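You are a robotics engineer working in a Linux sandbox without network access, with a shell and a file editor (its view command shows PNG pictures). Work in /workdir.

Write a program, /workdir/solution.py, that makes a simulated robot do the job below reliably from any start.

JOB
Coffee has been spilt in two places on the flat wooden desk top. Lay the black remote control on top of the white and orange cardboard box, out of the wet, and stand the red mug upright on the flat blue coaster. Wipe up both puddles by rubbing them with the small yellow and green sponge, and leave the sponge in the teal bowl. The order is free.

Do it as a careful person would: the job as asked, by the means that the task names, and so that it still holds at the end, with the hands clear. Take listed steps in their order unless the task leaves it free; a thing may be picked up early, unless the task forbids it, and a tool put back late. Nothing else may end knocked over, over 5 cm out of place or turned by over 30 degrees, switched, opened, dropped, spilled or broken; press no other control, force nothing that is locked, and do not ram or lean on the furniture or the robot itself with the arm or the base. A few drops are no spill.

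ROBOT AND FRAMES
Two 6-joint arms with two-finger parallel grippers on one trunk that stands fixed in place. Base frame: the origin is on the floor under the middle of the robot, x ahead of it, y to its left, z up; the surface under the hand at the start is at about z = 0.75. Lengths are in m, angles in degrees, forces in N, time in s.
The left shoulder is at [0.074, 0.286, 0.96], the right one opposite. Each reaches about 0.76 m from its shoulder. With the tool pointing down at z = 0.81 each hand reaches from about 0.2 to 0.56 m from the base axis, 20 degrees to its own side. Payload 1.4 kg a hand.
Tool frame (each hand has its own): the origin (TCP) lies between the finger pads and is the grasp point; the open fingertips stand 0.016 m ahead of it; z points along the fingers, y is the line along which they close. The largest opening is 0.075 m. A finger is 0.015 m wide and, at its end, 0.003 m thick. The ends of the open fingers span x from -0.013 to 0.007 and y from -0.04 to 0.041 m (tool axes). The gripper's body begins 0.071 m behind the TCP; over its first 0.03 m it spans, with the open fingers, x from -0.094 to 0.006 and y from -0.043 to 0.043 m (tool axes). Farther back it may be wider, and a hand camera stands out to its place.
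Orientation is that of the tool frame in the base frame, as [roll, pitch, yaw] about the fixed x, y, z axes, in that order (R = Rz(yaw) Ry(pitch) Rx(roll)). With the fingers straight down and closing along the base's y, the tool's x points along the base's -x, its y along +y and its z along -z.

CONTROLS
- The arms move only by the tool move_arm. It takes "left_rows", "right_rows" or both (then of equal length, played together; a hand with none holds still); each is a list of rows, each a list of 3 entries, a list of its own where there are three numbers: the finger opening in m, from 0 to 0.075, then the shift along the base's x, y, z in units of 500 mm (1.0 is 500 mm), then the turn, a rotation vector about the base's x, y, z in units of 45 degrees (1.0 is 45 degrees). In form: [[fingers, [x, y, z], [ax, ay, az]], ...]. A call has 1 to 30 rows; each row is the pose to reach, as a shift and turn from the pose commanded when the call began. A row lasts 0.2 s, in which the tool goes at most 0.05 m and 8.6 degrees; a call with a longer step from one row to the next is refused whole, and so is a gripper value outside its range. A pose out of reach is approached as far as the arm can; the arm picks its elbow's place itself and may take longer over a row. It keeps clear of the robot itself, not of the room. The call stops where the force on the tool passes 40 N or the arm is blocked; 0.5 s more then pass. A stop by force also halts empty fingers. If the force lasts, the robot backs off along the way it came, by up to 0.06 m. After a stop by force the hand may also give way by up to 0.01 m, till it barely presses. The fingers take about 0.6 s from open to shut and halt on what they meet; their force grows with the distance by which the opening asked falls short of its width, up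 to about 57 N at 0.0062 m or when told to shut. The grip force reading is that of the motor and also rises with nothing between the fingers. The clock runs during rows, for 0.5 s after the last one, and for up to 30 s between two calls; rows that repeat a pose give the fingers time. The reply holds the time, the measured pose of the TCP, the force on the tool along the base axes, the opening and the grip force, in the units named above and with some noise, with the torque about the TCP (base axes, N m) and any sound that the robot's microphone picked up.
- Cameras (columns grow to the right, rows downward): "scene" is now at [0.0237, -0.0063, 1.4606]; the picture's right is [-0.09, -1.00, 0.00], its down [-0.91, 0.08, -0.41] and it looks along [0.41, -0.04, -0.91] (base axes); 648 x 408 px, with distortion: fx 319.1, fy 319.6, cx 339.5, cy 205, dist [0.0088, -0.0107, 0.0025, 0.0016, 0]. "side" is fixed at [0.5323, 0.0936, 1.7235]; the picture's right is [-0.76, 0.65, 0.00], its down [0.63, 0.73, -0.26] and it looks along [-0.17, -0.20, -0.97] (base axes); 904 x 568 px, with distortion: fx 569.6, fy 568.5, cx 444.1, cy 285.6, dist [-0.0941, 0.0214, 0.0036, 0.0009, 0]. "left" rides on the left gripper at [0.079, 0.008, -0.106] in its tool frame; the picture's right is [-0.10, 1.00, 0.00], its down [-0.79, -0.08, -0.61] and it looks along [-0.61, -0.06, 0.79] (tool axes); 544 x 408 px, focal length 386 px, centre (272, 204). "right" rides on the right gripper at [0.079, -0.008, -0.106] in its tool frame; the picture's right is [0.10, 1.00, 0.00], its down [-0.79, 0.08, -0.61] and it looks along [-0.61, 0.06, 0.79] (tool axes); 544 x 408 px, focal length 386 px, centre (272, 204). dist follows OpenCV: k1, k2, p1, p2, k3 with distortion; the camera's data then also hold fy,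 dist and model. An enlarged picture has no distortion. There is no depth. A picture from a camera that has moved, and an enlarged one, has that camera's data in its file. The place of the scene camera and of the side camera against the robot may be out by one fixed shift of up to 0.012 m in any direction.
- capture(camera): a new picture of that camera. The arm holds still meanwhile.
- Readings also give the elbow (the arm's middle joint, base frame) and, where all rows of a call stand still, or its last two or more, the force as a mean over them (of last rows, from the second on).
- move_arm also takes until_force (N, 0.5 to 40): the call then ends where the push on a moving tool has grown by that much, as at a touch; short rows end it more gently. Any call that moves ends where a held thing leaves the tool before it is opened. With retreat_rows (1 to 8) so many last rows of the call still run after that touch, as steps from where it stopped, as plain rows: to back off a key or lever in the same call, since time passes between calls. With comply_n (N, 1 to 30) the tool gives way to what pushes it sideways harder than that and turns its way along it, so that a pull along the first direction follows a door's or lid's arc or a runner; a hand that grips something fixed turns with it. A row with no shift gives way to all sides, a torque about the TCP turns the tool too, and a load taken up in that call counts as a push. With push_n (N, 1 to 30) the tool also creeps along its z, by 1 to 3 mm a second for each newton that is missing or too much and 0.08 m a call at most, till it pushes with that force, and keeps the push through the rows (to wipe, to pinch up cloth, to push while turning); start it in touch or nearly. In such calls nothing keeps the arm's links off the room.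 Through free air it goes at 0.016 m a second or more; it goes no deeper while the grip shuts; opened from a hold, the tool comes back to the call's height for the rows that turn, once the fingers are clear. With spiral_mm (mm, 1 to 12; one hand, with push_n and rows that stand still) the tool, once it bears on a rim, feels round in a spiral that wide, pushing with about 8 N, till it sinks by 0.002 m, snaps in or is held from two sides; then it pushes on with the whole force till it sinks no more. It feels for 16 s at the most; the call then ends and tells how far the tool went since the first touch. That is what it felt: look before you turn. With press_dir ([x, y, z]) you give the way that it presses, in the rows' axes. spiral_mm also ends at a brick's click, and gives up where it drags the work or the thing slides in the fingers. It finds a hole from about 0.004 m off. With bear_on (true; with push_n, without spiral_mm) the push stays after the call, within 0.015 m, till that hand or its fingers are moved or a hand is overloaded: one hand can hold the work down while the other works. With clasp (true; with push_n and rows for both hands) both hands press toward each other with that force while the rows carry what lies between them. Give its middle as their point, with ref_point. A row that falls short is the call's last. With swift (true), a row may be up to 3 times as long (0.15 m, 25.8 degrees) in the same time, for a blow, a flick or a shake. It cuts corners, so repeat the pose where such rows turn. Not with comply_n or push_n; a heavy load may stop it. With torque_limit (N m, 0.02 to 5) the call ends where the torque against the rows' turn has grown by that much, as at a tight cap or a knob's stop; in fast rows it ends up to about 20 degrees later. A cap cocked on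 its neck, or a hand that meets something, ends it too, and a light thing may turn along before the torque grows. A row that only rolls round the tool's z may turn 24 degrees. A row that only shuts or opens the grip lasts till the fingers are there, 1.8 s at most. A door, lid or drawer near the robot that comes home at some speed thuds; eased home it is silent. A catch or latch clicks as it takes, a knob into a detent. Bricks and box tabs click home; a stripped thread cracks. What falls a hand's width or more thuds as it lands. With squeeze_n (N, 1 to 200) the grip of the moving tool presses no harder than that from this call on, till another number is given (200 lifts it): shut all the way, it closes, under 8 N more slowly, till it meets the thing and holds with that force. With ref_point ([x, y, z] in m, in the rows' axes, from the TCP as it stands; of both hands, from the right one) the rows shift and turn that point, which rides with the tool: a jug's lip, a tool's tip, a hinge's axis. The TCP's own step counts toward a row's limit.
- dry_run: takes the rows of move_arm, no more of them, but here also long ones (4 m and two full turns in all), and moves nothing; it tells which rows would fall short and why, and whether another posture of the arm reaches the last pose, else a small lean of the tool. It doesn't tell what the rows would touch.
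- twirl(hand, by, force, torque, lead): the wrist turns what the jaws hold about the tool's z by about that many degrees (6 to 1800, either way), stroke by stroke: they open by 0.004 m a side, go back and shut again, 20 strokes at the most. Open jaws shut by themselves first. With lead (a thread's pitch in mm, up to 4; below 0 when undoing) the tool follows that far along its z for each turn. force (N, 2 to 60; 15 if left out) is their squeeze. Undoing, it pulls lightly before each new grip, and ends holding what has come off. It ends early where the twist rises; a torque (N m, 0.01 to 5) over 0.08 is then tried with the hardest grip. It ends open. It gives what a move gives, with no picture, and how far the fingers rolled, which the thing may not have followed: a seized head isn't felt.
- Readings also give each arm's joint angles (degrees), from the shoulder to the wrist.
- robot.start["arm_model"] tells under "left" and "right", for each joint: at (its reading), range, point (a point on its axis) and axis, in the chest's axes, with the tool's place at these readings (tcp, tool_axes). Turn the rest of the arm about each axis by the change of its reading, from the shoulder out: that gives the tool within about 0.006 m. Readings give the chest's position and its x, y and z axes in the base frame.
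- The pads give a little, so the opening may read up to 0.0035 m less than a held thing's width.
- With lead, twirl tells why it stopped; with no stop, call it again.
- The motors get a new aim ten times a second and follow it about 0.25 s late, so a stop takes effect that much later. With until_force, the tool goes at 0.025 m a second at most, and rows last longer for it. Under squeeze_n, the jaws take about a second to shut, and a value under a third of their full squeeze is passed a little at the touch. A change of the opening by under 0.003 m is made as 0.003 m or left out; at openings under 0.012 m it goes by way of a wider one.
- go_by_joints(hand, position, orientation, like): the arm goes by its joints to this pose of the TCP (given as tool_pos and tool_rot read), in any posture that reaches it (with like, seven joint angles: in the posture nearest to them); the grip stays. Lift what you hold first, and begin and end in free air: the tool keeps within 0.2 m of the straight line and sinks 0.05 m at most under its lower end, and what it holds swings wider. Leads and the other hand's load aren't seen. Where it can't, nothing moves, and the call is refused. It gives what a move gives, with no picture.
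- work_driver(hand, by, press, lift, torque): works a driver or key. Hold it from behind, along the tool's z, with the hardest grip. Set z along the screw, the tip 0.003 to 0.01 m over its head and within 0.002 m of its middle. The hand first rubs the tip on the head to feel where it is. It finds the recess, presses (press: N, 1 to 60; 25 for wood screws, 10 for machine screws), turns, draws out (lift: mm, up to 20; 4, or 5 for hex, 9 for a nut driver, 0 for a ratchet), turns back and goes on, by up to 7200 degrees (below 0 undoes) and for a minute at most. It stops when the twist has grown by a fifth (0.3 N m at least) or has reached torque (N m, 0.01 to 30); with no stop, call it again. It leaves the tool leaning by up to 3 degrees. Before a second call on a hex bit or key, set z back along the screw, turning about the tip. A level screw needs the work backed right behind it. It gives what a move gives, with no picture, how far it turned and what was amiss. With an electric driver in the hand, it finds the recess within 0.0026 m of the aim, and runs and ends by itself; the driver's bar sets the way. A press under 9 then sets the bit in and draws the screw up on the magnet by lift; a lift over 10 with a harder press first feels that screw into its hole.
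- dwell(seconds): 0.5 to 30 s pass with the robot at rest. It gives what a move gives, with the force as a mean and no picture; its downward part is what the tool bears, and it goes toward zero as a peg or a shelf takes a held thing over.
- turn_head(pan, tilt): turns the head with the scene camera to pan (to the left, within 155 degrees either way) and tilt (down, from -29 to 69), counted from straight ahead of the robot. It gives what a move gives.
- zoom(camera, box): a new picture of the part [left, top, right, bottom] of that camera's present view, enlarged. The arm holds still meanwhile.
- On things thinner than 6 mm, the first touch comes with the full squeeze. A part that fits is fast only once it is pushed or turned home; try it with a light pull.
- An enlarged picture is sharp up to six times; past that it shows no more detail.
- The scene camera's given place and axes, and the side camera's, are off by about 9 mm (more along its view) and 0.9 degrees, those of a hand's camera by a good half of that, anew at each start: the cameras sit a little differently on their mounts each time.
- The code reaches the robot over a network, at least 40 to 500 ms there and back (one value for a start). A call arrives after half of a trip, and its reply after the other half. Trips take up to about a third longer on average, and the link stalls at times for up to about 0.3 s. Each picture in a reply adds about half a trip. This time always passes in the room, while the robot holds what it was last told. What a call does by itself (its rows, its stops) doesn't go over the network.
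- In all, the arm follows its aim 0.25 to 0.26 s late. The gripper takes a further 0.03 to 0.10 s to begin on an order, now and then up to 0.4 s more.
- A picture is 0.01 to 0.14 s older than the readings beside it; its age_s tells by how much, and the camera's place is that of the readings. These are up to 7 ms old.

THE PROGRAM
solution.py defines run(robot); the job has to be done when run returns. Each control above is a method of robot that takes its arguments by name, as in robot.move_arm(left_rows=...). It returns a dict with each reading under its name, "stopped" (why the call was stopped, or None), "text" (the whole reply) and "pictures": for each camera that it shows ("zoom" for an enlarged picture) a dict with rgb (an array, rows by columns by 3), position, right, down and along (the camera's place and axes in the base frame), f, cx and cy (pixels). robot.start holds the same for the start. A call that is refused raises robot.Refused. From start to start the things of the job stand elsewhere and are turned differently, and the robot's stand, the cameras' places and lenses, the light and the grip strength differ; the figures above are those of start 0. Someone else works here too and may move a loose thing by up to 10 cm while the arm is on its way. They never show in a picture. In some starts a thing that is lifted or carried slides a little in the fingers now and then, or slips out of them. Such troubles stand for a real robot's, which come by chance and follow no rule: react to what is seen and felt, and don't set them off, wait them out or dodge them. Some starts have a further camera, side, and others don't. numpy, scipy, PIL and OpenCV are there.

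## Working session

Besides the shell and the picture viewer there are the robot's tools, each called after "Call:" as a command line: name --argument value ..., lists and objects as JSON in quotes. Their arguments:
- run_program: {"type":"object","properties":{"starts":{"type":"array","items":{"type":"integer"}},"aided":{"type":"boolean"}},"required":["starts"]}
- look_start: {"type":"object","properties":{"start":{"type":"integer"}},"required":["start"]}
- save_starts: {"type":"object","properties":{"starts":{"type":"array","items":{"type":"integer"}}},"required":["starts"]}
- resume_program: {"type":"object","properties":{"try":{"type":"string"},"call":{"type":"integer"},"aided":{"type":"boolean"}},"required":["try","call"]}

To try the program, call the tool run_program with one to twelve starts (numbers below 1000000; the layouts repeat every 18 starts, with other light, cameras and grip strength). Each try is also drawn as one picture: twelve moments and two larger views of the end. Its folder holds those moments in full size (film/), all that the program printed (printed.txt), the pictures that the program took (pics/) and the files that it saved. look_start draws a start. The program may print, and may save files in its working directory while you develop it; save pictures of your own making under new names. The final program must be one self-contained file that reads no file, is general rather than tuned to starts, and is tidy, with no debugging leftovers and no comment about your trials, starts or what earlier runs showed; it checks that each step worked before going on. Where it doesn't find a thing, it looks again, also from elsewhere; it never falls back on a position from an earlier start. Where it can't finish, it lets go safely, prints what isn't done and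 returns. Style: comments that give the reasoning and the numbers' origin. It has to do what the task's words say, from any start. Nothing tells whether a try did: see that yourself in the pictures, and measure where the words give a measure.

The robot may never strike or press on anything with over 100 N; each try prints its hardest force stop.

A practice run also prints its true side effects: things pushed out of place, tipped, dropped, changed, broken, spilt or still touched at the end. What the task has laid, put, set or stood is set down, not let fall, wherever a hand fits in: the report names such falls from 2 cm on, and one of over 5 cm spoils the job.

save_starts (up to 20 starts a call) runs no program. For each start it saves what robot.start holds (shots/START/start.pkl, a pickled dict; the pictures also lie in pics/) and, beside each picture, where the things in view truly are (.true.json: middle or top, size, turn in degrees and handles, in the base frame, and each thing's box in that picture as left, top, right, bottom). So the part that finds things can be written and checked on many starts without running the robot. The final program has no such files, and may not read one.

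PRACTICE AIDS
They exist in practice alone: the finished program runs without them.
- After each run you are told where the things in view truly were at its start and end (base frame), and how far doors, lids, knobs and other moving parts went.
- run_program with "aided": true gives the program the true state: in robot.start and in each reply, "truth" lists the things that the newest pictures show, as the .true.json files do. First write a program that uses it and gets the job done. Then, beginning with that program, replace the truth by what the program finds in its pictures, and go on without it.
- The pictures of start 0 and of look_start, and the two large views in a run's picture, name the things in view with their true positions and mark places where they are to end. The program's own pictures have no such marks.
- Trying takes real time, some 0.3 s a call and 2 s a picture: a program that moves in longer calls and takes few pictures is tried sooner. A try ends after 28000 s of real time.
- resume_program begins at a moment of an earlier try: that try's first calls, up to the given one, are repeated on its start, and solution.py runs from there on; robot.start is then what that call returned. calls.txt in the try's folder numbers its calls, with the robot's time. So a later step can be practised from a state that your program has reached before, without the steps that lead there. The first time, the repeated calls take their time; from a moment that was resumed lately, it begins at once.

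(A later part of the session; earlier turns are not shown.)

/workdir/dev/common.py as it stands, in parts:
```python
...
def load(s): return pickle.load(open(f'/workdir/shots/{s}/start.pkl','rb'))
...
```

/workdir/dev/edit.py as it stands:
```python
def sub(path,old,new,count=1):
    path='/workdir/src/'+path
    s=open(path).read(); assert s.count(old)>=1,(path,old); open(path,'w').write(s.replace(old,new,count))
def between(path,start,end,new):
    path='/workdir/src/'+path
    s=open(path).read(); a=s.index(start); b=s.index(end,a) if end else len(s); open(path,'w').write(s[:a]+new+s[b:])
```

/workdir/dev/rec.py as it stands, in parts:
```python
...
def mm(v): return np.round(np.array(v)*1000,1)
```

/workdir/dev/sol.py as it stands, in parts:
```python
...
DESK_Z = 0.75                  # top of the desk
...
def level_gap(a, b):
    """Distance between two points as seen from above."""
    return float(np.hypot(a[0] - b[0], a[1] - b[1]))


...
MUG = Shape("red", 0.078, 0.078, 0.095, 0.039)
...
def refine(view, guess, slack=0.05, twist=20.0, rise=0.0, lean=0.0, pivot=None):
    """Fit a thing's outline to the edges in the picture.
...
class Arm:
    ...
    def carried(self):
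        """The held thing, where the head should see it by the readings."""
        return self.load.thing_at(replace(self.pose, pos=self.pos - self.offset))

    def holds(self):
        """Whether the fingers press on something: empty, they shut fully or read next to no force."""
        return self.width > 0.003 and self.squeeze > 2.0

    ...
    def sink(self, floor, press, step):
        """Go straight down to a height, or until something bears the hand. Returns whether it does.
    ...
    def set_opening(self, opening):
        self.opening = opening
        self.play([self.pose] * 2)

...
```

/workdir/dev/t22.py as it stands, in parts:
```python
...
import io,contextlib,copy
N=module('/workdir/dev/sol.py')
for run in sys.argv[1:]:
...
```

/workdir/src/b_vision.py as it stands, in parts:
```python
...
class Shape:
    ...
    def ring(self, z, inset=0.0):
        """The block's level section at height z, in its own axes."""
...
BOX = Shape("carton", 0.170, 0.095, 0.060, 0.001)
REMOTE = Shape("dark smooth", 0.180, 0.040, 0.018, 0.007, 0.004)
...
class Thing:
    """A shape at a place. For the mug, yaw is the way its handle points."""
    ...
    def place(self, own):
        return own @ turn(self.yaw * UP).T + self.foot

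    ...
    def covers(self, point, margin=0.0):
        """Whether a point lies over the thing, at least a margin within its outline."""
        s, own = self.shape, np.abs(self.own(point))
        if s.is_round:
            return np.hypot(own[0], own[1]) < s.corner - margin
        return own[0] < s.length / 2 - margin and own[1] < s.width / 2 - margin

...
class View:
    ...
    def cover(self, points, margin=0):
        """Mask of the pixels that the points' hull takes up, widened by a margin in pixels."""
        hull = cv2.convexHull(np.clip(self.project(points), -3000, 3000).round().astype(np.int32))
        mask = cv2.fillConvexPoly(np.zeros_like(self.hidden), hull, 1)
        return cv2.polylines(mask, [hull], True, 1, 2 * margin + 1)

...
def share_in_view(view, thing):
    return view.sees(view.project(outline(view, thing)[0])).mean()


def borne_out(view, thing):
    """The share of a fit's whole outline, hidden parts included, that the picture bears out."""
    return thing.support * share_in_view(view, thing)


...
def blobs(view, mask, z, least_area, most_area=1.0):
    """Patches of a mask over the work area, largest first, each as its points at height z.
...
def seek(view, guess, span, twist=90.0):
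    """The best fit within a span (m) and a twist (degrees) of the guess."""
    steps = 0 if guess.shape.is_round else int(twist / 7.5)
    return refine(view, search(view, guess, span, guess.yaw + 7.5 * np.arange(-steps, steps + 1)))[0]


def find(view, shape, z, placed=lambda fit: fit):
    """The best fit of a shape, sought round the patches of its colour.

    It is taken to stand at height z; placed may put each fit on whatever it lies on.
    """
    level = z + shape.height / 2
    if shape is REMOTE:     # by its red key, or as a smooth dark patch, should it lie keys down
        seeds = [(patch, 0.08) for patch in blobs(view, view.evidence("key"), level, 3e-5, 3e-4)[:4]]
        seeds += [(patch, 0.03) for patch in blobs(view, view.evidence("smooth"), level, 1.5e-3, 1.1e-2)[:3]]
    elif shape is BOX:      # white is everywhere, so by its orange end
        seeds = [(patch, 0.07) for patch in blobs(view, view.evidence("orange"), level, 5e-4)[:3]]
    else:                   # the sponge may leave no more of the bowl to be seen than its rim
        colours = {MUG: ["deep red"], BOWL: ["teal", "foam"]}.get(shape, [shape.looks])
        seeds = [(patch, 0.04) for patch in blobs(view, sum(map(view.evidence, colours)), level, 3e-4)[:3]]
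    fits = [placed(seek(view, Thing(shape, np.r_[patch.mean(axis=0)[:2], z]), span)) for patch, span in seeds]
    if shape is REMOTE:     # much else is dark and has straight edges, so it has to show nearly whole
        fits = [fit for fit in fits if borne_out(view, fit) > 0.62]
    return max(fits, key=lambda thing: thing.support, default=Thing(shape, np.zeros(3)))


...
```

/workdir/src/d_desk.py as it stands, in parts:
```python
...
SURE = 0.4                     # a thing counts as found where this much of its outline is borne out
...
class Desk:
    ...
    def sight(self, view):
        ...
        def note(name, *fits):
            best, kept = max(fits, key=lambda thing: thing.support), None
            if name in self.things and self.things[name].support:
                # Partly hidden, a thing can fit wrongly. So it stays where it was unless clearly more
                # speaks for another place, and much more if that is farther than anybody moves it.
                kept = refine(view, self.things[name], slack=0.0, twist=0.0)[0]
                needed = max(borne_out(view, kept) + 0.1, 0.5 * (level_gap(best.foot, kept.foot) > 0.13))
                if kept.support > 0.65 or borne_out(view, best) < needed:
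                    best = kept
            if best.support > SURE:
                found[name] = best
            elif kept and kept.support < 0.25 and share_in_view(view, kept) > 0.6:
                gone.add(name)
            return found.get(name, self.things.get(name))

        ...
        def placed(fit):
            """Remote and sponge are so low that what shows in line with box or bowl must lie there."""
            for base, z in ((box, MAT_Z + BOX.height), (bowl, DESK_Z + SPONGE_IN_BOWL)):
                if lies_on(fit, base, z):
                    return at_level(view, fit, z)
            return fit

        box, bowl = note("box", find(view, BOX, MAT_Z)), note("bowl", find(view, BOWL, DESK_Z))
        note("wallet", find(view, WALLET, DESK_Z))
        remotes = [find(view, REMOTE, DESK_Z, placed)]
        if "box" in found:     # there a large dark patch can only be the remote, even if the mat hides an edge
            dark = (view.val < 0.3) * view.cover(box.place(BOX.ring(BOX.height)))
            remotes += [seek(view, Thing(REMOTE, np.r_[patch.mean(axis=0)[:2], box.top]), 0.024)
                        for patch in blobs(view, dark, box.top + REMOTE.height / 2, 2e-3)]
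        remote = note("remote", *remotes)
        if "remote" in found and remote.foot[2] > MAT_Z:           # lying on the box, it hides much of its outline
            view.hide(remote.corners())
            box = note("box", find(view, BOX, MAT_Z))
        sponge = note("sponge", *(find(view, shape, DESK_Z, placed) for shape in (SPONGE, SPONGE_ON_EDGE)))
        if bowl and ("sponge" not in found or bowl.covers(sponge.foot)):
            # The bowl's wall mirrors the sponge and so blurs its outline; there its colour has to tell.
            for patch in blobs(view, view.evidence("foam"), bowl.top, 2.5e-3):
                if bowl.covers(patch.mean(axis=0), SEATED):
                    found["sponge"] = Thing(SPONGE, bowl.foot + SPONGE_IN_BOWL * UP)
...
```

```bash
cd /workdir; cat src/e_plan.py
```

```text
# ------------------------------------------------------------------------------ finding room

# A microphone hangs from a boom over the far left of the desk, at the height of the wrist. It is
# ahead of this point, to its left and above it: by up to 0.15 m, depending on where the robot stands.
MICROPHONE, MICROPHONE_SPREAD = np.array([0.47, 0.12, 1.05]), 0.15

# A hand first looks at a thing from where this point of the tool's axes lies 45 mm beyond the
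# thing's near end: it then shows whole. The second look is from just over the grasp.
LOOK_AT = np.array([-0.035, 0.0, 0.13])
NEAR_LOOK = 0.040              # the fingertips are then still 17 mm above the thing


def holds_for(name, thing):
    """The ways to take a thing, each with what speaks against it (0 is best)."""
    shape = thing.shape
    if name == "mug":
        # It is wider than the fingers open, so they pinch its wall just under the rim. The coaster
        # is only reached with the hand leaning far forward, which also keeps the wrist under the
        # microphone. Held by its left wall, the mug stays in view of the head.
        return [(Hold(name, shape, np.array([-0.003, -side * 0.037, 0.011 - shape.height]), yaw, tilt, 0.05),
                 abs(tilt - 56) / 100 + 0.3 * (side < 0))
                for side in (1, -1) for tilt in (56, 50, 42, 34) for yaw in range(0, 360, 10)]
    # The others are taken across. At a tilt of 25 the hand's camera sees them best.
    turns = list(itertools.product((0, 180), range(5, 45, 5)))
    if name == "sponge":
        # By its upper 23 mm, so that the fingertips stay clear while it rubs. Close to the
        # robot's platform there may only be room to take it beyond its middle.
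        return [(Hold(name, shape, np.array([-beyond, 0.0, 0.023 - shape.height - TIP_DROP]), yaw, tilt, OPEN),
                 abs(tilt - 25) / 100 + 15 * beyond) for yaw, tilt in turns for beyond in (0.0, 0.02)]
    # The remote with the fingertips down on the desk. Where the box stands close by, the finger
    # on that side comes down close to the remote, or short of its middle and so past the box's corner.
    return [(Hold(name, shape, np.array([short, 0.0, -TIP_DROP]), yaw, tilt, 0.066, aside),
             abs(tilt - 25) / 100 + 20 * abs(aside) + 120 * short ** 2)
            for yaw, tilt in turns for aside in (0.0, -0.008, 0.008) for short in (0.0, 0.025, 0.045)]


class Planner:
    """Rates poses of one arm among the things as they now stand, all in that arm's own readings."""

    def __init__(self, arm, desk, without=()):
        self.arm = arm
        without = set(without) | ({arm.load.name} if arm.load else set())
        self.obstacles = [thing.shifted(arm.offset) for name, thing in desk.things.items() if name not in without]
        # By dry_run, the robot refuses to come within 27 mm of its platform.
        self.obstacles.append(PLATFORM.shifted((0.027, 0.0, 0.02)))

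    def room(self, pose, width, hold=None):
        """Least distance of the hand, and of what it holds, from the obstacles."""
        balls = np.vstack(self.arm.body(pose, width) + ((hold.thing_at(pose).balls(),) if hold else ()))
        return min((thing.gap(balls[:, :3]) - balls[:, 3]).min() for thing in self.obstacles)

    def rate(self, pose, width, hold=None):
        """1 with 2 cm of room and 15 degrees to spare in every joint; under 0 it can't be done.

        The hand's model is generous, so up to 5 mm of overlap mean a brush at the worst.
        """
        reach = self.arm.posture(pose)[0] / 15
        return reach if reach < 0 else min(reach, (self.room(pose, width, hold) + 0.005) / 0.025, 1.0)

    def grasp_pose(self, hold, thing):
        heading = self.arm.facing(thing.foot, thing.yaw - hold.yaw)
        return hold.pose_for(thing.foot + hold.aside * along(heading + 90), heading)

    def rate_grasp(self, hold, thing):
        pose = self.grasp_pose(hold, thing)
        rating = self.rate(pose, hold.opening)
        if rating > 0 and thing.shape is MUG:
            rating = min(rating, thing.handle_gap(self.arm.body(pose, hold.opening)[0][:, :3]).min() / 0.02)
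        return rating

    def look_pose(self, hold, thing):
        """A pose that looks at a thing from as steeply above as reach and room allow."""
        heading = self.grasp_pose(hold, thing).heading
        point = thing.foot + thing.shape.height / 2 * UP - max(thing.shape.length / 2 - 0.045, 0) * along(heading)
        poses = [Pose(point, heading, tilt) for tilt in (10, 20, 30, 40)]
        return max((pose.shifted(-pose.axes @ LOOK_AT) for pose in poses),
                   key=lambda pose: min(self.rate(pose, hold.opening), 0.7) - 10 * self.overhead(pose) - pose.tilt / 500)

    def best_place(self, hold, foot, yaw=None):
        """The best way to set a held thing down at a place, lying about along yaw if given.

        Returns its rating, what speaks against it, and the pose (None if there is no way).
        """
        own = bearing(foot - self.arm.base)
        if yaw is None:
            headings = [(own + off, abs(off - 10) / 300) for off in range(-60, 61, 10)]
        else:
            headings = [(self.arm.facing(foot, yaw + end + off - hold.yaw), abs(off) / 70)
                        for end in (0, 180) for off in range(-30, 31, 10)]
        best = (-np.inf, 0.0, None)
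        for heading, against in headings:
            pose = hold.pose_for(foot, heading)
            raised = pose.shifted(0.045 * UP)              # as when the hand comes and leaves
            rating = min(self.rate(pose, hold.opening, hold), self.arm.posture(raised)[0] / 8)
            against += 2 * self.overhead(raised)
            if rating > 0 and rating - against > best[0] - best[1]:
                best = (rating, against, pose)
        return best

    def overhead(self, pose):
        """The risk, from 0 to 1, that the wrist meets the microphone."""
        balls = self.arm.posture(pose)[1]
        return np.clip((balls[:, :3] + balls[:, 3:] - MICROPHONE) / MICROPHONE_SPREAD, 0, 1).prod(axis=1).max()

    def raised(self, poses, margin):
        """The course with each pose as low as the things under it allow, and no slope over 45 degrees."""
        arm = self.arm
        heights = np.full(len(poses), min(poses[0].pos[2], poses[-1].pos[2]))
        heights[[0, -1]] = poses[0].pos[2], poses[-1].pos[2]
        for k, pose in enumerate(poses):
            while heights[k] < 1.02 and self.room(pose.at_height(heights[k]), arm.width, arm.load) < margin:
                heights[k] += 0.008
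        way = np.cumsum([level_gap(a.pos, b.pos) for a, b in zip(poses[:1] + poses, poses)])
        heights = (heights - np.abs(way[:, None] - way)).max(axis=1)
        return [pose.at_height(z) for pose, z in zip(poses, heights)]

    def way_to(self, end, margin, pace):
        """A course to above the end: direct, or round by a point where that keeps off microphone and joint ends."""
        arm, start = self.arm, self.arm.pose

        def rated(*corners):
            poses = [start]
            for corner in corners:
                poses += arm.course(poses[-1], corner, pace)
            poses = self.raised(poses, margin)
            risk = sum(self.overhead(pose) ** 2 + 0.1 * max(3 - arm.posture(pose)[0], 0) for pose in poses)
            return risk + 0.001 * len(poses), risk, poses

        options = [rated(end)]
        if options[0][1] > 0.001:
            ends = np.array([arm.polar(start), arm.polar(end)])
            for swing in np.linspace(ends[:, 0].min() - 15, ends[:, 0].max(), 5):
                for radius in (0.30, 0.43, 0.56):
                    via = arm.from_polar(swing, radius, 0.0, 0.0, 0.0).pos
                    before, after = level_gap(start.pos, via), level_gap(via, end.pos)
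                    mix = (after * ends[0] + before * ends[1]) / (before + after)
                    options.append(rated(arm.from_polar(swing, radius, *mix[2:]), end))
        return min(options, key=lambda option: option[0])[2]

    def strokes(self, hold, wet):
        """Poses for rubbing a wet patch: from side to side, working back toward the robot.

        Pushed ahead, the sponge digs in, as the wrist gives way downward; sideways it slides.
        It trails the aim by up to 15 mm, so its middle is sent right to the patch's sides.
        """
        middle = (wet.min(axis=0) + wet.max(axis=0)) / 2
        best = (-np.inf, None)
        for off in range(-60, 61, 15):
            heading = bearing(middle - self.arm.base) + off
            frame = turn(heading * UP)
            own = (wet - middle) @ frame
            low, high = own.min(axis=0), own.max(axis=0)
            ahead = (low[0] + high[0]) / 2 + max((high[0] - low[0]) / 2 - 0.025, 0.008) * np.linspace(1, -1, 7)
            sides = (low[1] + high[1]) / 2 + max((high[1] - low[1]) / 2 + 0.005, 0.028) * (-1.0) ** np.arange(7)
            poses, cut = [], 0.0
            for spot in np.c_[ahead, sides, np.zeros(7)] @ frame.T:
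                # A stroke is cut short where it would come within 1 cm of something.
                for share in np.linspace(1, 0, 11):
                    pose = hold.pose_for(middle + share * spot, heading)
                    if self.rate(pose, self.arm.width, hold) > 0.6:
                        break
                poses.append(pose)
                cut += 1 - share
            rating = min(self.rate(pose, self.arm.width, hold) for pose in poses) - cut - abs(off) / 200
            if rating > best[0]:
                best = (rating, poses)
        return best[1]
```

```bash
cd /workdir; cat src/f_job.py; cat dev/edit.py dev/mk.sh dev/build.sh; ls runs | tail -30
```

```text
# ------------------------------------------------------------------------------ the job

SPONGE_SQUEEZE = 0.62          # share of its width that the sponge is squeezed to: about 8 N
# What the fingers read in a sound grip. The mug's wall is 4.5 mm thick, but a flat finger
# spans its curve, and the more so the deeper it reaches in.
GRIP_WIDTHS = {"mug": (0.0065, 0.015), "remote": (0.036, 0.047)}
# How far the hand is pressed on to set a thing down (m, see Arm.sink). The mug's 4 N make it hang
# some 20 mm below its aim, so the coaster bears most of them before the press comes up to zero.
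PRESS = {"mug": -0.007, "remote": 0.003, "sponge": 0.005}


class Job:
    def __init__(self, robot):
        self.left, self.right = self.arms = [Arm(robot, side) for side in ("left", "right")]
        self.desk = Desk(robot, self.arms)
        self.seen = set()
        self.has_rubbed = self.dry = False
        for arm in self.arms:
            first = View(robot.start["pictures"][arm.side]), arm.pos, arm.axes
            self.clear_away(arm)
            arm.calibrate([first, (arm.take(), arm.pos, arm.axes)])
        self.desk.calibrate()

    @staticmethod
    def parked(arm):
        """High up at its own side, where it is out of the head's view."""
        return Pose(np.array([0.24, 0.43 * arm.outward, 1.0]), 30 * arm.outward, 0.0)

    def planner(self, arm, *without):
        return Planner(arm, self.desk, without)

    def travel(self, arm, end):
        """Go to a pose clear of everything. A load goes gently and no higher than it must."""
        if not arm.load:
            arm.drop_trim()
        # Under the mug's weight the hand hangs up to 2 cm lower than it reads.
        margin = 0.03 if arm.load and arm.load.shape is MUG else 0.02
        pace = 0.02 if arm.load else 0.03
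        way = self.planner(arm).way_to(end, margin, pace)
        arm.play(arm.course(arm.pose, way[0], pace) + way[1:] + arm.course(way[-1], end, pace))
        self.check_load(arm)

    def check_load(self, arm):
        if arm.load and not arm.holds():
            raise Setback(f"the {arm.load.name} has slipped out of the fingers")

    # -- taking and setting down

    def choose_hold(self, arm, name, places):
        """The hold that suits both the grasp and the places where the thing has to go: (planner, foot, yaw)."""
        thing = self.desk.things[name].shifted(arm.offset)
        # What it lies on is not in the way: the open fingers fit onto the box and into the bowl.
        planner = self.planner(arm, name, *(base for base in ("box", "bowl") if self.rests_on(name, base)))
        rated = [(planner.rate_grasp(hold, thing),
                  against + 4 * planner.overhead(planner.grasp_pose(hold, thing).shifted(0.06 * UP)), hold)
                 for hold, against in holds_for(name, thing)]
        best, best_rating = None, -np.inf
        for grasp, against, hold in sorted(rated, key=lambda entry: entry[1] - entry[0]):
            if grasp > 0 and grasp - against > best_rating:
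                ratings, drawbacks, _ = zip(*(there.best_place(hold, foot, yaw) for there, foot, yaw in places))
                rating = min(grasp, *ratings) - against - max(drawbacks)
                if rating > best_rating:
                    best, best_rating = hold, rating
        if best is None:
            raise Setback(f"there is no way to take the {name} where it has to go")
        return best

    def close_in(self, arm, hold):
        """Bring the open fingers round a thing, guided by the hand's camera."""
        name = hold.name
        planner = self.planner(arm)
        thing = self.desk.things[name].shifted(arm.offset)
        level = self.desk.things[name].foot[2]
        arm.opening = hold.opening
        self.travel(arm, planner.look_pose(hold, thing))
        if self.desk.has_changed(arm):
            raise Setback("something has been moved")
        # Head and hand disagree by up to 3 cm sideways and 2 cm in height.
        view = arm.look()
        thing = search(view, thing, 0.036, [thing.yaw], 0.02)
        thing, lean = refine(view, thing, rise=0.012, lean=3.0, pivot=arm.pos)
        if thing.support < SURE or abs(thing.foot[2] - level) > 0.03:
            raise Setback(f"the {arm.side} hand doesn't find the {name}")
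        arm.move(planner.grasp_pose(hold, thing).shifted(NEAR_LOOK * UP), 0.015)
        # From so near only part of the thing shows, so the first look's findings are kept to within 1 cm.
        view = arm.look(lean)
        thing = search(view, thing, 0.008, [thing.yaw], 0.008)
        thing = refine(view, thing, slack=0.005, twist=5.0, rise=0.005, lean=1.5, pivot=arm.pos)[0]
        if thing.support < SURE:
            raise Setback(f"the {name} isn't under the fingers")
        arm.offset = thing.foot - self.desk.things[name].foot
        for other in self.arms:        # it is mostly the head's error, and so the best first guess for both
            other.offset = other.offset if other.offset.any() else arm.offset
        grasp = planner.grasp_pose(hold, thing)
        arm.move(grasp.at_height(arm.pose.pos[2]))
        # The remote is thinner than the camera's sense of height is good, so the fingertips feel for the desk.
        floor = grasp.pos[2] - (0.012 if name == "remote" else 0.0)
        if arm.sink(floor, 0.005, 0.008) and arm.pos[2] > grasp.pos[2] + 0.012:
            raise Setback(f"the {arm.side} hand has met something on its way down")

    def take(self, arm, hold):
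        """Grip a thing and lift it."""
        self.close_in(arm, hold)
        arm.set_opening(SPONGE_SQUEEZE * hold.shape.width if hold.name == "sponge" else 0.0)
        least, most = GRIP_WIDTHS.get(hold.name, (arm.opening - 0.005, arm.opening + 0.005))
        if hold.shape is MUG and arm.holds() and arm.width < least + 0.0005:   # only the tips have it: go deeper
            arm.set_opening(hold.opening)
            arm.sink(arm.pos[2] - 0.005, 0.005, 0.005)
            arm.set_opening(0.0)
        if not (arm.holds() and least < arm.width < most):
            raise Setback(f"the fingers didn't close properly on the {hold.name}")
        arm.load, arm.taken_from = hold, self.desk.things.pop(hold.name)
        arm.drop_trim()
        arm.move(replace(arm.pose, pos=arm.pos + 0.045 * UP), 0.012)
        arm.make_up()
        self.check_load(arm)

    def sight_load(self, arm, z):
        """Once the held thing bears on a level, the head sees exactly where it is. Put the offset right by that.

        Returns the correction. The readings are within 2 cm, and a fit of a thing so largely
        hidden is only trusted with half of what shows borne out.
        """
        carried = arm.carried()
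        guess = replace(carried, foot=np.r_[carried.foot[:2], z])
        view = self.desk.picture(guess.foot + 0.03 * UP, 0.14)
        view.reveal(guess.shape.looks, "blue", "teal")
        fit = seek(view, guess, 0.02, 0.0)
        correction = (guess.foot - fit.foot) * (fit.support > 0.48 and level_gap(guess.foot, fit.foot) < 0.026)
        arm.offset = arm.offset + correction
        return correction

    def set_on(self, arm, name, rise):
        """Set the held thing down on another, so high above that one's foot, and let go once it sits right."""
        desk, load = self.desk, arm.load
        desk.survey()
        for attempt in range(5):
            base = desk.place_of(name)
            goal = base.foot + rise * UP
            down = self.planner(arm, name).best_place(load, goal + arm.offset,
                                                      base.yaw if load.shape is REMOTE else None)[2]
            if down is None:
                raise Setback(f"the {name} is out of reach")
            hover = down.shifted((base.top - goal[2] + 0.04) * UP)
            self.travel(arm, hover)
            if desk.has_changed(arm):
                continue
            bears = arm.sink(down.pos[2] - 0.03, PRESS[load.name] + 0.001 * attempt, 0.005)
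            self.check_load(arm)
            if bears and not desk.has_changed(arm):
                # Heights read true within 15 mm. If it is higher, it has caught on the bowl's rim or on the box.
                caught = arm.carried().foot[2] > goal[2] + 0.02
                if load.shape is MUG or (caught and load.shape is not REMOTE):
                    self.sight_load(arm, arm.carried().foot[2] if caught else goal[2])
                # The coaster is only 16 mm wider than the mug's foot; box and bowl leave more play.
                play = (0.008 if load.shape is MUG else 0.012) + 0.002 * attempt
                if not caught and level_gap(arm.carried().foot, goal) < play:
                    return self.let_go(arm)
            arm.move(arm.pose.at_height(hover.pos[2]), 0.015)
        raise Setback(f"the {load.name} doesn't come to sit on the {name}")

    def let_go(self, arm):
        """Open the fingers and draw them out, up and back along their own slant."""
        arm.relax(0.004)
        self.desk.things[arm.load.name] = arm.carried()
        arm.set_opening(arm.load.opening)
        arm.load = None
        bowl = self.desk.things.get("bowl")
        if bowl and bowl.covers(arm.pos - arm.offset):
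            self.centre_over(arm, bowl.shifted(arm.offset))
        arm.move(arm.pose.shifted(0.045 * UP - 0.015 * along(arm.pose.heading)), 0.015)

    @staticmethod
    def centre_over(arm, bowl):
        """The sponge settles in the bowl's middle; a finger that leant on it there would roll it out up the wall."""
        view = arm.look()
        bowl = refine(view, search(view, bowl, 0.016, [0.0], 0.012), slack=0.01, rise=0.008, lean=3.0, pivot=arm.pos)[0]
        if bowl.support > SURE:
            across = along(arm.pose.heading + 90)
            arm.move(replace(arm.pose, pos=arm.pos + across * np.clip((bowl.foot - arm.pos) @ across, -0.01, 0.01)))
            arm.make_up()

    def put_aside(self, arm):
        """Set the held thing down on the free place nearest to where it was taken."""
        arm.move(arm.pose.shifted(0.04 * UP), 0.015)
        self.desk.survey()
        planner = self.planner(arm)
        grid = np.arange(-0.12, 0.121, 0.02)
        home = np.r_[arm.taken_from.foot[:2], MAT_Z] + arm.offset
        for shift in sorted((np.array([x, y, 0.0]) for x in grid if x > -0.03 for y in grid), key=np.linalg.norm):
            rating, _, down = planner.best_place(arm.load, home + shift)
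            if rating > 0.3:
                self.travel(arm, down.shifted(0.04 * UP))
                return
        raise Setback(f"there is no free place for the {arm.load.name}")

    def clear_away(self, arm):
        """Bring a hand from wherever it is back to its side, empty."""
        parked = self.parked(arm)
        for attempt in range(4):
            try:
                if arm.load and arm.holds():
                    if attempt < 2:    # after that, wherever it is will have to do
                        self.put_aside(arm)
                    arm.sink(DESK_Z - 0.03 - arm.load.foot[2], PRESS[arm.load.name] + 0.003, 0.005)
                    self.let_go(arm)
                arm.load = None
                if np.linalg.norm(arm.pos - parked.pos) > 0.03:
                    arm.drop_trim()
                    if arm.opening < arm.width + 0.003 and arm.holds():
                        arm.set_opening(min(arm.width + 0.035, OPEN))
                    # At this height the fingers pass over a mug, wherever it may have got to.
                    arm.move(arm.pose.at_height(max(arm.pose.pos[2], 0.885)), 0.025)
                    arm.opening = OPEN
                    self.travel(arm, parked)
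                    arm.check_aim()
                return
            except Setback as setback:
                print(f"While clearing the {arm.side} hand away: {setback}.")

    # -- the steps

    def move_onto(self, name, base_name):
        arm, base = self.left, self.desk.things[base_name]
        goal = base.foot + base.shape.height * UP + arm.offset
        place = self.planner(arm, name, base_name), goal, base.yaw if name == "remote" else None
        self.take(arm, self.choose_hold(arm, name, [place]))
        # Under a load the hand reaches this much farther out than it reads.
        arm.offset = arm.offset - 0.006 * along(bearing(goal - arm.base))
        self.set_on(arm, base_name, base.shape.height)

    def use_sponge(self):
        arm, desk = self.right, self.desk
        # The strokes reach up to 4 cm beyond a puddle's middle.
        places = [puddle.mean(axis=0) for puddle in desk.puddles]
        places = [place + 0.04 * along(bearing(place - arm.base)) for place in places]
        places.append(desk.things["bowl"].foot)
        planner = self.planner(arm, *desk.things)
        self.take(arm, self.choose_hold(arm, "sponge", [(planner, place + arm.offset, None) for place in places]))
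        if not self.dry:
            self.wipe_up(arm)
        self.set_on(arm, "bowl", SPONGE_IN_BOWL)

    def wipe_up(self, arm):
        """Rub wherever the head sees coffee, until it sees none."""
        # From here the hand hides neither the puddles nor the bowl.
        aside = arm.load.pose_for(np.array([0.33, -0.36, DESK_Z + 0.07]), -10.0)
        for rounds_left in range(6, -1, -1):
            self.travel(arm, aside)
            self.desk.survey()
            patches = self.desk.puddles
            if self.has_rubbed:
                patches = [patch for patch in map(self.desk.still_wet, patches) if len(patch)]
            self.dry = not patches
            if self.dry or not rounds_left:
                return
            self.has_rubbed = True
            # The farthest comes last: from there the offset holds best for the bowl.
            for patch in sorted(patches, key=lambda patch: patch[:, 0].mean()):
                self.rub(arm, patch + arm.offset)

    def rub(self, arm, wet):
        poses = self.planner(arm).strokes(arm.load, wet)
        level = poses[0].pos[2]
        self.travel(arm, poses[0].shifted(0.035 * UP))
        arm.drop_trim()
        arm.sink(level - 0.02, 0.003, 0.004)
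        level = arm.pose.pos[2]
        correction = self.sight_load(arm, DESK_Z)
        for pose in poses:
            arm.move(pose.shifted(correction).at_height(level), 0.016)
            self.check_load(arm)
            if level_gap(arm.pos, arm.pose.pos) > 0.028:   # it sticks: press less
                level += 0.003
        arm.move(replace(arm.pose, pos=arm.pos + 0.04 * UP), 0.015)

    # -- what is left to do

    def missing(self):
        """The things of the job that the latest survey didn't show. The coaster may hide under the mug."""
        return NAMES - self.seen - {"wallet"} - ({"coaster"} if self.rests_on("mug", "coaster") else set())

    def outlooks(self):
        """Pictures of the desk, one after the other as they are asked for, and whether each is the head's."""
        yield self.desk.overview(), True
        for side in (0.3, -0.3):       # farther to each side
            yield self.desk.picture(np.array([0.42, side, DESK_Z]), 0.24), True
        for arm in self.arms:          # from the side and high up, a hand sees behind the box and the mug
            try:
                self.travel(arm, Pose(np.array([0.32, 0.38 * arm.outward, 0.98]), -40 * arm.outward, 0.0))
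            except Setback as setback:
                print(f"While looking round: {setback}.")
            view = arm.look()
            self.clear_away(arm)
            yield view, False

    def look_over(self):
        """Survey the desk, and look from elsewhere for what doesn't show."""
        desk, self.seen = self.desk, set()
        for view, by_head in self.outlooks():
            self.seen |= desk.survey(view, self.missing() if self.seen else NAMES, by_head)
            if not self.has_rubbed:    # later on, a smear could pass for a puddle
                desk.find_puddles(view)
            if not self.missing() and (self.has_rubbed or len(desk.puddles) == 2):
                return

    def rests_on(self, name, base, margin=0.0):
        """Whether a thing was just seen on another, with its middle at least a margin inside that one's edge."""
        things = self.desk.things
        return (name in self.seen and {name, base} <= set(things) and things[base].covers(things[name].foot, margin)
                and (base == "bowl" or things[name].foot[2] > things[base].top - 0.003))

    def undone(self):
        """The steps that the latest survey shows not to be done: (words, things needed, action).

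        The margins are the radius of the mug's foot and half the remote's width.
        """
        steps = []
        if not self.rests_on("mug", "coaster", 0.033):
            steps.append(("standing the mug on the coaster", {"mug", "coaster"},
                          lambda: self.move_onto("mug", "coaster")))
        if not self.rests_on("remote", "box", 0.020):
            steps.append(("laying the remote on the box", {"remote", "box"},
                          lambda: self.move_onto("remote", "box")))
        if not self.dry or not self.rests_on("sponge", "bowl", SEATED):
            steps.append(("leaving the sponge in the bowl" if self.dry else "wiping up the coffee",
                          {"sponge", "bowl"}, self.use_sponge))
        return steps

    def work(self):
        tries = Counter()
        while True:
            self.look_over()
            steps = [step for step in self.undone() if step[1] <= self.seen and tries[step[0]] < 6]
            if not steps:
                return
            words, _, action = steps[0]
            tries[words] += 1
            try:
                action()
            except Setback as setback:
                print(f"While {words}: {setback}.")
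            for arm in self.arms:
                self.clear_away(arm)


def run(robot):
    job = Job(robot)
    job.work()
    left = [words for words, _, _ in job.undone()]
    if len(job.desk.puddles) < 2:
        left.append("finding both puddles")
    print("Not done: " + "; ".join(left) + "." if left else "All is done.")
def sub(path,old,new,count=1):
    path='/workdir/src/'+path
    s=open(path).read(); assert s.count(old)>=1,(path,old); open(path,'w').write(s.replace(old,new,count))
def between(path,start,end,new):
    path='/workdir/src/'+path
    s=open(path).read(); a=s.index(start); b=s.index(end,a) if end else len(s); open(path,'w').write(s[:a]+new+s[b:])
#!/bin/bash
cd /workdir; bash dev/build.sh; cat dev/sol.py dev/rec.py dev/z_dev.py > solution.py; python3 -m py_compile solution.py; date
#!/bin/bash
cd /workdir; cat src/[a-y]_*.py > dev/sol.py
015_start52
016_start43
019_start201
019_start204
019_start205
019_start206
019_start208
019_start209
019_start211
019_start212
019_start215
019_start217
019_start225
019_start46
020_start206
021_start206
022_start206
023_start206
024_start300
024_start303
024_start304
024_start305
024_start306
024_start308
024_start309
024_start310
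024_start311
024_start313
024_start314
024_start317
```

```bash
cd /workdir; cat > /tmp/e.py <<'EOF'
import sys; sys.path.insert(0,'/workdir/dev')
from edit import *
between('b_vision.py','    fits = [placed(seek(view, Thing(shape, np.r_[patch','    return max(fits, key=lambda thing: thing.support, default',
'''    seeds = [(np.r_[patch.mean(axis=0)[:2], z], span) for patch, span in seeds]
    fits = [(seek(view, Thing(shape, seed), span), seed) for seed, span in seeds]
    # Much else is dark and has straight edges, so the remote has to lie round its seed and show nearly whole.
    fits = [placed(fit) for fit, seed in fits if shape is not REMOTE or fit.covers(seed, -0.01)]
    fits = [fit for fit in fits if shape is not REMOTE or borne_out(view, fit) > 0.62]
''')
between('d_desk.py','        remotes = [find(view, REMOTE','        if "remote" in found and remote.foot',
'''        remotes = []
        if "box" in found:     # there a large dark patch can only be the remote, even if the mat hides an edge
            dark = (view.val < 0.3) * (view.sat < 0.4) * view.cover(box.place(BOX.ring(BOX.height)))
            remotes = [seek(view, Thing(REMOTE, np.r_[patch.mean(axis=0)[:2], box.top]), 0.024)
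                       for patch in blobs(view, dark, box.top + REMOTE.height / 2, 2e-3)]
        remotes = [fit for fit in remotes if fit.support > SURE] or [find(view, REMOTE, DESK_Z, placed)]
        remote = note("remote", *remotes)
''')
sub('d_desk.py','''                if kept.support > 0.65 or borne_out(view, best) < needed:''',
'''                fits_still = kept.support > 0.65 * min(3 * share_in_view(view, kept), 1.0)
                if (fits_still and borne_out(view, best) < 0.6) or kept.support > 0.65 or borne_out(view, best) < needed:''')
EOF
python3 /tmp/e.py; sed -n 50,75p src/d_desk.py; cat dev/t22.py; cat dev/chg.py
```

```text
        self.nearer = float(np.clip(np.mean(misses), -0.04, 0.04)) if misses else 0.0

    def sight(self, view):
        """The things that a picture shows, by name, and the names of those whose last place it shows empty."""
        found, gone = {}, set()

        def note(name, *fits):
            best, kept = max(fits, key=lambda thing: thing.support), None
            if name in self.things and self.things[name].support:
                # Partly hidden, a thing can fit wrongly. So it stays where it was unless clearly more
                # speaks for another place, and much more if that is farther than anybody moves it.
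                kept = refine(view, self.things[name], slack=0.0, twist=0.0)[0]
                needed = max(borne_out(view, kept) + 0.1, 0.5 * (level_gap(best.foot, kept.foot) > 0.13))
                fits_still = kept.support > 0.65 * min(3 * share_in_view(view, kept), 1.0)
                if (fits_still and borne_out(view, best) < 0.6) or kept.support > 0.65 or borne_out(view, best) < needed:
                    best = kept
            if best.support > SURE:
                found[name] = best
            elif kept and kept.support < 0.25 and share_in_view(view, kept) > 0.6:
                gone.add(name)
            return found.get(name, self.things.get(name))

        def lies_on(fit, base, z):
            return base and base.covers(in_line(view, fit, z).foot)

        def placed(fit):
"""the new survey, run in the shadow of logged runs: reports changes and wrong places"""
from replay import *
import io,contextlib,copy
N=module('/workdir/dev/sol.py')
for run in sys.argv[1:]:
    out=[]; cnt=[0]
    def hook(S,R):
        D=N.Desk.__new__(N.Desk); D.things={}; g=S.Desk.survey; st={'base':None,'load':None}
        def conv(t): return N.Thing(next(getattr(N,n) for n in('MUG','REMOTE','SPONGE') if getattr(S,n) is t.shape),t.foot,t.yaw)
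        def survey(self,view=None,names=S.NAMES,*aa):
            view=view or self.overview(); v=N.View.__new__(N.View); v.__dict__.update(view.__dict__); v.hidden=view.hidden.copy(); D.arms=self.arms
            load=[a.load.name for a in self.arms if a.load]
            if load: D.things.pop(load[0],None); st['load']=load[0]
            elif st['load']:
                if st['load'] in self.things: D.things[st['load']]=conv(self.things[st['load']])
                st['load']=None
            before=dict(D.things); seen=D.survey(v,names); T=truth_at(R.L,R.i); cnt[0]+=1
            err={k:(D.things[k].foot-true_thing(N,T,k).foot) for k in D.things if k!='wallet'}
            if st['base'] is None: st['base']=np.median(list(err.values()),axis=0)*(1,1,0)
            bad={k:((e-st['base'])*1000).round().astype(int).tolist() for k,e in err.items() if np.linalg.norm(e-st['base'])>.012}
            ch={k:('gone' if k not in D.things else round(N.level_gap(w.foot,D.things[k].foot)*1000)) for k,w in before.items() if k not in D.things or N.level_gap(w.foot,D.things[k].foot)>.012}
            parked=min(a.pos[2] for a in self.arms)>.97
            if bad or ch or (parked and len(seen)<7): out.append(f"{run} {R.i} {'parked' if parked else ''} miss {N.NAMES-seen} changed {ch} bad {bad}")
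            return g(self,view,names,*aa)
        S.Desk.survey=survey
    with contextlib.redirect_stdout(io.StringIO()): replay(run,hook=hook)
    print('\n'.join(out+[f'{run} {cnt[0]} surveys']),flush=True)
"""every has_changed==True in these runs: which thing, and the truth"""
from replay import *
import io,contextlib
ims=[];labs=[]
for run in sys.argv[1:]:
    out=[]
    def hook(S,R):
        f=S.Desk.has_changed; g=S.Desk.survey; last={}
        def survey(self,view=None,names=S.NAMES,*aa):
            view=view or self.overview(); last['v']=view; last['s']=g(self,view,names,*aa); return last['s']
        def hc(self,*a):
            before=dict(self.things); r=f(self,*a)
            if r:
                T=truth_at(R.L,R.i); v=last['v']; ch=[n for n in before if n not in self.things or S.level_gap(before[n].foot,self.things[n].foot)>.012]
                out.append(f'{run} {R.i} '+str([(n,before[n].foot.round(3),(self.things[n].foot.round(3),round(float(self.things[n].support),2)) if n in self.things else 'gone',true_thing(S,T,n).foot.round(3) if n!='wallet' else 0) for n in ch]))
                im=(255*(v.rgb/255.)**.7).astype(np.uint8); im[v.hidden>0]=im[v.hidden>0]*0.75+(0,0,60)
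                im=draw(S,v,[before[n] for n in ch],im,col=(0,255,0)); ims.append(draw(S,v,[self.things[n] for n in ch if n in self.things],im)); labs.append(f'{run[-2:]}:{R.i}')
            return r
        S.Desk.has_changed=hc; S.Desk.survey=survey
    with contextlib.redirect_stdout(io.StringIO()): replay(run,hook=hook)
    print('\n'.join(out))
if ims: sheet(ims[:4],min(len(ims),2),'a.png',labs)
```

```bash
cd /workdir; cat > /tmp/e.py <<'EOF'
import sys; sys.path.insert(0,'/workdir/dev')
from edit import *
between('d_desk.py','                # Partly hidden, a thing can fit wrongly.','                    best = kept',
'''                # Partly hidden, a thing can fit wrongly. So it stays where it was unless clearly more
                # speaks for another place, and much more if the little that shows of it still fits
                # or that place is farther than anybody moves it.
                kept = refine(view, self.things[name], slack=0.0, twist=0.0)[0]
                fits_still = kept.support > 0.65 * min(3 * share_in_view(view, kept), 1.0)
                is_far = level_gap(best.foot, kept.foot) > 0.13
                needed = max(borne_out(view, kept) + 0.1, 0.6 * fits_still, 0.5 * is_far)
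                if kept.support > 0.65 or borne_out(view, best) < needed:
''')
sub('e_plan.py','for aside in (0.0, -0.008, 0.008)','for aside in (0.0, -0.004, 0.004)')
sub('f_job.py','abs(thing.foot[2] - level) > 0.03','abs(thing.foot[2] - level) > 0.04')
sub('f_job.py','''        if arm.sink(floor, 0.005, 0.008) and arm.pos[2] > grasp.pos[2] + 0.012:
''','''        # Camera and readings are each out by up to 15 mm in height, their mean by less.
        if arm.sink(floor, 0.005, 0.008) and arm.pos[2] > grasp.pos[2] - arm.offset[2] / 2 + 0.014:
''')
sub('f_job.py','''        if hold.shape is MUG and arm.holds() and arm.width < least + 0.0005:   # only the tips have it: go deeper
            arm.set_opening(hold.opening)
            arm.sink(arm.pos[2] - 0.005, 0.005, 0.005)
            arm.set_opening(0.0)
''','''        for _ in range(2):
            if hold.shape is MUG and arm.holds() and arm.width < least + 0.0005:   # only the tips have it: go deeper
                arm.set_opening(hold.opening)
                arm.sink(arm.pos[2] - 0.005, 0.005, 0.005)
                arm.set_opening(0.0)
''')
sub('f_job.py','''                # Heights read true within 15 mm. If it is higher, it has caught on the bowl's rim or on the box.
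                caught = arm.carried().foot[2] > goal[2] + 0.02
''','''                # Heights read true within 15 mm. If it is higher, it has caught on the bowl's rim or on the box.
                # The long remote may hang askew, and so touch with one end while its middle is 15 mm up.
                caught = arm.carried().foot[2] > goal[2] + (0.032 if load.shape is REMOTE else 0.02)
''')
sub('f_job.py','tries[step[0]] < 6','tries[step[0]] < 8')
EOF
python3 /tmp/e.py; bash dev/mk.sh; cat dev/t10.py | head -40; (timeout 560 python3 dev/t22.py 024_start306 024_start304 024_start309 > /tmp/t22a.txt 2>&1 &  timeout 560 python3 dev/t10.py > /tmp/t10.txt 2>&1; wait); cat /tmp/t22a.txt; cut -c1-220 /tmp/t10.txt
```

```text
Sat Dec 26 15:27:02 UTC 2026
"""kinematic run of the left arm's two steps on the true layouts: gaps to the microphone, joint margins"""
import sys,time; from common import *; from replay import module; import mic as MIC
S=module('/workdir/dev/sol.py')
def setup(s):
    st=load(s); T=truth(s)
    class R: start=st
    job=S.Job.__new__(S.Job); job.left,job.right=job.arms=[S.Arm(R,x) for x in('left','right')]
    class D: things={n:true_thing(S,T,n) for n in('mug','coaster','box','remote','bowl','sponge')}
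    job.desk=D; D.has_changed=staticmethod(lambda a:False); D.place_of=staticmethod(lambda n:D.things[n]); D.survey=staticmethod(lambda:0); job.seen=set(); return job
def sim(job,s,verbose=False):
    arm=job.left; M=MIC.mic(s); log=[]; phase=['']
    def play(poses):
        for p in poses:
            pos=arm.drawn_in(p.pos,p.axes); log.append((phase[0],MIC.gap(MIC.balls(arm,pos,p.axes),M),arm.posture(p)[0],p))
        arm.pose=poses[-1]; arm.pos=arm.pose.pos; arm.axes=arm.pose.axes
    arm.play=play; job.check_load=lambda a:None; arm.play([job.parked(arm)]); info=[]
    def take(a,hold):
        t=job.desk.things[hold.name]; pl=job.planner(a,hold.name); a.width=hold.opening
        phase[0]=hold.name[0]+'-to'; job.travel(a,job.planner(a).look_pose(hold,t)); info.append(f'L{a.pose.tilt:.0f}'); a.move(pl.grasp_pose(hold,t).shifted(.038*S.UP)); a.move(pl.grasp_pose(hold,t))
        a.load=hold; job.desk.things.pop(hold.name); a.width=0.008 if hold.name=='mug' else .04; a.move(a.pose.shifted(.045*S.UP)); phase[0]=hold.name[0]+'-carry'
        info.append(f't{hold.tilt} s{np.sign(hold.foot[1]):.0f} h{a.pose.heading:.0f}')
    def land(z,*x): a=arm; a.move(a.pose.at_height(z+.03)); info.append(f'>h{a.pose.heading:.0f}'); phase[0]=a.load.name[0]+'-back'; a.width=a.load.opening; return True
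    job.take=take; arm.sink=land; job.sight_load=lambda a,z:None; arm.holds=lambda:False
    for n,b in(('mug','coaster'),('remote','box')):
        job.move_onto(n,b); job.clear_away(arm)
    out=''
    for ph in dict.fromkeys(l[0] for l in log if l[0]):
        l=[x for x in log if x[0]==ph]; out+=f' {ph} {min(x[1] for x in l)*1000:4.0f}/{min(x[2] for x in l):2.0f}/{len(l):2d}'
    if verbose:
        for x in log: print(x[0],round(x[1]*1000),round(x[2]),x[3].pos.round(3),round(x[3].heading),round(x[3].tilt))
    return out,info,log
if __name__=='__main__':
  for s in map(int,sys.argv[1:]) if sys.argv[1:] else range(18):
    t=time.time(); out,info,log=sim(setup(s),s,len(sys.argv)==2); print(f'{s:2d}',out,*info,f'{time.time()-t:.0f}s')
024_start306 108 parked miss set() changed {'remote': 41} bad {'remote': [2, 29, 0]}
024_start306 109 parked miss set() changed {} bad {'remote': [2, 29, 0]}
024_start306 110 parked miss set() changed {} bad {'remote': [2, 29, 0]}
024_start306 111 parked miss set() changed {} bad {'remote': [2, 29, 0]}
024_start306 112 parked miss set() changed {} bad {'remote': [2, 29, 0]}
024_start306 113 parked miss set() changed {} bad {'remote': [2, 29, 0]}
024_start306 115  miss set() changed {} bad {'remote': [2, 29, 0]}
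024_start306 131  miss {'sponge'} changed {} bad {'remote': [2, 29, 0]}
024_start306 175  miss {'sponge'} changed {} bad {'remote': [2, 29, 0]}
024_start306 178  miss {'sponge'} changed {} bad {'remote': [2, 29, 0]}
024_start306 180  miss {'sponge'} changed {} bad {'remote': [2, 29, 0]}
024_start306 199  miss {'sponge'} changed {} bad {'remote': [2, 29, 0]}
024_start306 208 parked miss set() changed {} bad {'remote': [2, 29, 0]}
024_start306 25 surveys
024_start304 28 surveys
024_start309 236 parked miss set() changed {'remote': 19} bad {}
024_start309 40 surveys
 0  m-to  116/ 8/30 m-carry   57/26/25 m-back   69/ 8/32 r-to  123/ 8/29 r-carry   58/11/20 r-back   48/ 8/33 L10 t56 s-1 h-83 >h11 L20 t30 s0 h-0 >h-90 4s
 1  m-to  117/ 7/26 m-carry   71/13/22 m-back   70/ 8/28 r-to   95/ 8/28 r-carry   39/21/17 r-back   32/ 8/27 L10 t56 s-1 h-55 >h22 L10 t25 s0 h2 >h-71 4s
 2  m-to  124/ 8/24 m-carry   71/19/21 m-back   85/ 8/30 r-to  131/ 8/28 r-carry   67/15/19 r-back   59/ 8/31 L10 t56 s-1 h-16 >h39 L10 t25 s0 h0 >h-83 5s
 3  m-to  149/ 8/26 m-carry   98/23/22 m-back  116/ 8/27 r-to  133/ 8/26 r-carry  148/15/20 r-back  140/ 8/24 L10 t56 s-1 h-56 >h35 L10 t25 s0 h0 >h76 5s
 4  m-to  128/ 8/29 m-carry   77/26/12 m-back   79/ 8/29 r-to  149/ 8/30 r-carry  142/13/19 r-back  155/ 8/20 L20 t56 s-1 h30 >h8 L20 t40 s0 h7 >h21 2s
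 5  m-to  149/ 8/24 m-carry   98/19/27 m-back  107/ 8/30 r-to  133/ 8/27 r-carry  109/15/20 r-back  117/ 8/24 L10 t56 s-1 h-40 >h36 L10 t40 s0 h-0 >h80 5s
 6  m-to  129/ 8/28 m-carry   67/26/23 m-back   86/ 8/27 r-to  149/ 8/29 r-carry   61/14/20 r-back   53/ 8/33 L10 t56 s-1 h-70 >h34 L20 t40 s0 h2 >h-90 4s
 7  m-to   73/ 8/26 m-carry   55/24/18 m-back   59/ 8/26 r-to   95/ 8/27 r-carry   58/20/21 r-back   47/ 8/28 L10 t56 s1 h37 >h-1 L10 t25 s0 h7 >h-90 4s
 8  m-to  119/ 8/28 m-carry   51/24/18 m-back   64/ 8/31 r-to  123/ 8/29 r-carry  158/15/19 r-back  170/ 8/20 L10 t56 s-1 h36 >h24 L20 t35 s0 h-0 >h5 2s
 9  m-to  171/ 8/22 m-carry   78/15/27 m-back   80/ 8/32 r-to  173/ 8/27 r-carry  132/28/19 r-back  136/ 8/20 L20 t56 s-1 h-33 >h19 L10 t40 s0 h-0 >h18 4s
10  m-to  145/ 8/24 m-carry   81/19/30 m-back   86/ 8/29 r-to  133/ 8/26 r-carry   94/16/21 r-back  100/ 8/24 L10 t56 s-1 h-43 >h42 L10 t25 s0 h0 >h84 5s
11  m-to   68/ 8/28 m-carry   91/28/12 m-back   90/ 8/26 r-to  104/ 8/28 r-carry  102/12/20 r-back  135/ 8/19 L10 t56 s-1 h16 >h46 L20 t35 s0 h3 >h27 2s
12  m-to  115/ 8/25 m-carry   70/26/22 m-back   79/ 8/32 r-to  131/ 8/27 r-carry  106/14/17 r-back  115/ 8/25 L10 t56 s-1 h-51 >h13 L10 t25 s0 h0 >h76 5s
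13  m-to  162/ 8/28 m-carry   78/15/23 m-back   80/ 8/33 r-to  157/ 8/27 r-carry   85/22/16 r-back   75/ 8/28 L10 t56 s-1 h40 >h14 L20 t40 s0 h0 >h-70 5s
14  m-to   89/ 8/32 m-carry   48/26/29 m-back   60/ 8/26 r-to   97/ 8/29 r-carry   44/14/21 r-back   39/ 8/28 L10 t50 s-1 h-103 >h33 L10 t25 s0 h1 >h-91 4s
15  m-to  143/ 8/24 m-carry   62/18/28 m-back   76/ 8/31 r-to  157/ 8/27 r-carry  150/14/16 r-back  159/ 8/25 L10 t56 s-1 h-43 >h29 L20 t35 s0 h0 >h71 4s
16  m-to  158/ 8/28 m-carry   66/15/19 m-back   78/ 8/32 r-to  173/ 8/27 r-carry  153/28/16 r-back  149/ 8/20 L10 t56 s-1 h53 >h33 L10 t40 s0 h-0 >h41 5s
17  m-to  105/ 8/25 m-carry   88/14/17 m-back   78/ 8/31 r-to  123/ 8/29 r-carry  135/15/17 r-back  118/ 8/21 L10 t56 s-1 h-50 >h17 L20 t35 s0 h-0 >h32 1s
```

```bash
cd /workdir; cat dev/t34.py; cat dev/sv.py; python3 dev/tl.py 024_start306 100 112 | cut -c1-200
```

```text
from replay import *
import io,contextlib
run=sys.argv[1]; calls=list(map(int,sys.argv[3:])); name=sys.argv[2]
S,L,job,fits=replay(run,max(calls)+1)
for i,view,guess,k,(out,tip) in fits:
    if i in calls and guess.shape is getattr(S,name):
        print(i,k,out.foot.round(3),round(out.yaw),'sup %.2f share %.2f'%(out.support,S.share_in_view(view,out)))
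"""sv.py RUN call...: things after the survey at these calls, drawn, with truth"""
import sys; from replay import *
run=sys.argv[1]; calls=list(map(int,sys.argv[2:])); ims=[]; labs=[]
def hook(S,R):
    g=S.Desk.survey
    def survey(self,view=None,names=S.NAMES,*aa):
        view=view or self.overview(); i=R.i; s=g(self,view,names,*aa)
        if i in calls:
            T=truth_at(R.L,R.i)
            print(i,'nearer %.3f'%self.nearer)
            for n,t in self.things.items():
                tr=true_thing(S,T,n) if n!='wallet' else None
                print('  ',n,'*' if n in s else ' ',t.foot.round(3),round(t.yaw),'%.2f'%t.support,'' if tr is None else f'true {tr.foot.round(3)} {tr.yaw:.0f} d{((t.foot-tr.foot)*1000).round()}')
            im=(255*(view.rgb/255.)**.7).astype(np.uint8); im[view.hidden>0]=im[view.hidden>0]*0.85+(0,0,35)
            ims.append(draw(S,view,list(self.things.values()),im)); labs.append(i)
        return s
    S.Desk.survey=survey
replay(run,max(calls)+1,hook=hook)
sheet(ims,min(len(ims),2),'/workdir/dev/a.png',labs)
100 133s l n1 [0.481 0.127 0.828] lag[ 1  0 12] h-90 t31 w41.4 g57 F[-3 -1  6] 
101 z:scene
102 136s l n1 [0.482 0.126 0.829] lag[ 1 -1  5] h-90 t31 w41.4 g57 F[-7  0  2]  rem[0.48, 0.133, 0.824],-177.0,1
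103 137s l n2 [0.484 0.126 0.83 ] lag[ 3 -1  5] h-90 t31 w66.4 g0 F[0 0 2]  rem[0.48, 0.133, 0.823],-177.0,0
104 139s l n4 [0.478 0.141 0.862] lag[-3 -1 -8] h-91 t30 w66.4 g0 F[ 0  0 -2] 
105 140s l n1 [0.478 0.141 0.876] lag[-3 -1 -9] h-91 t30 w66.4 g0 F[ 3 -1 -2] 
106 145s l n20 [0.295 0.36  0.909] lag[-2 -3 -3] h-3 t5 w75.0 g0 F[ 0 -1 -2] 
107 147s l n6 [0.24  0.429 1.   ] lag[ 1 -1  0] h30 t0 w75.0 g0 F[-1  0 -3] 
108 z:scene
109 z:scene
110 z:scene
111 z:scene
112 z:scene
```

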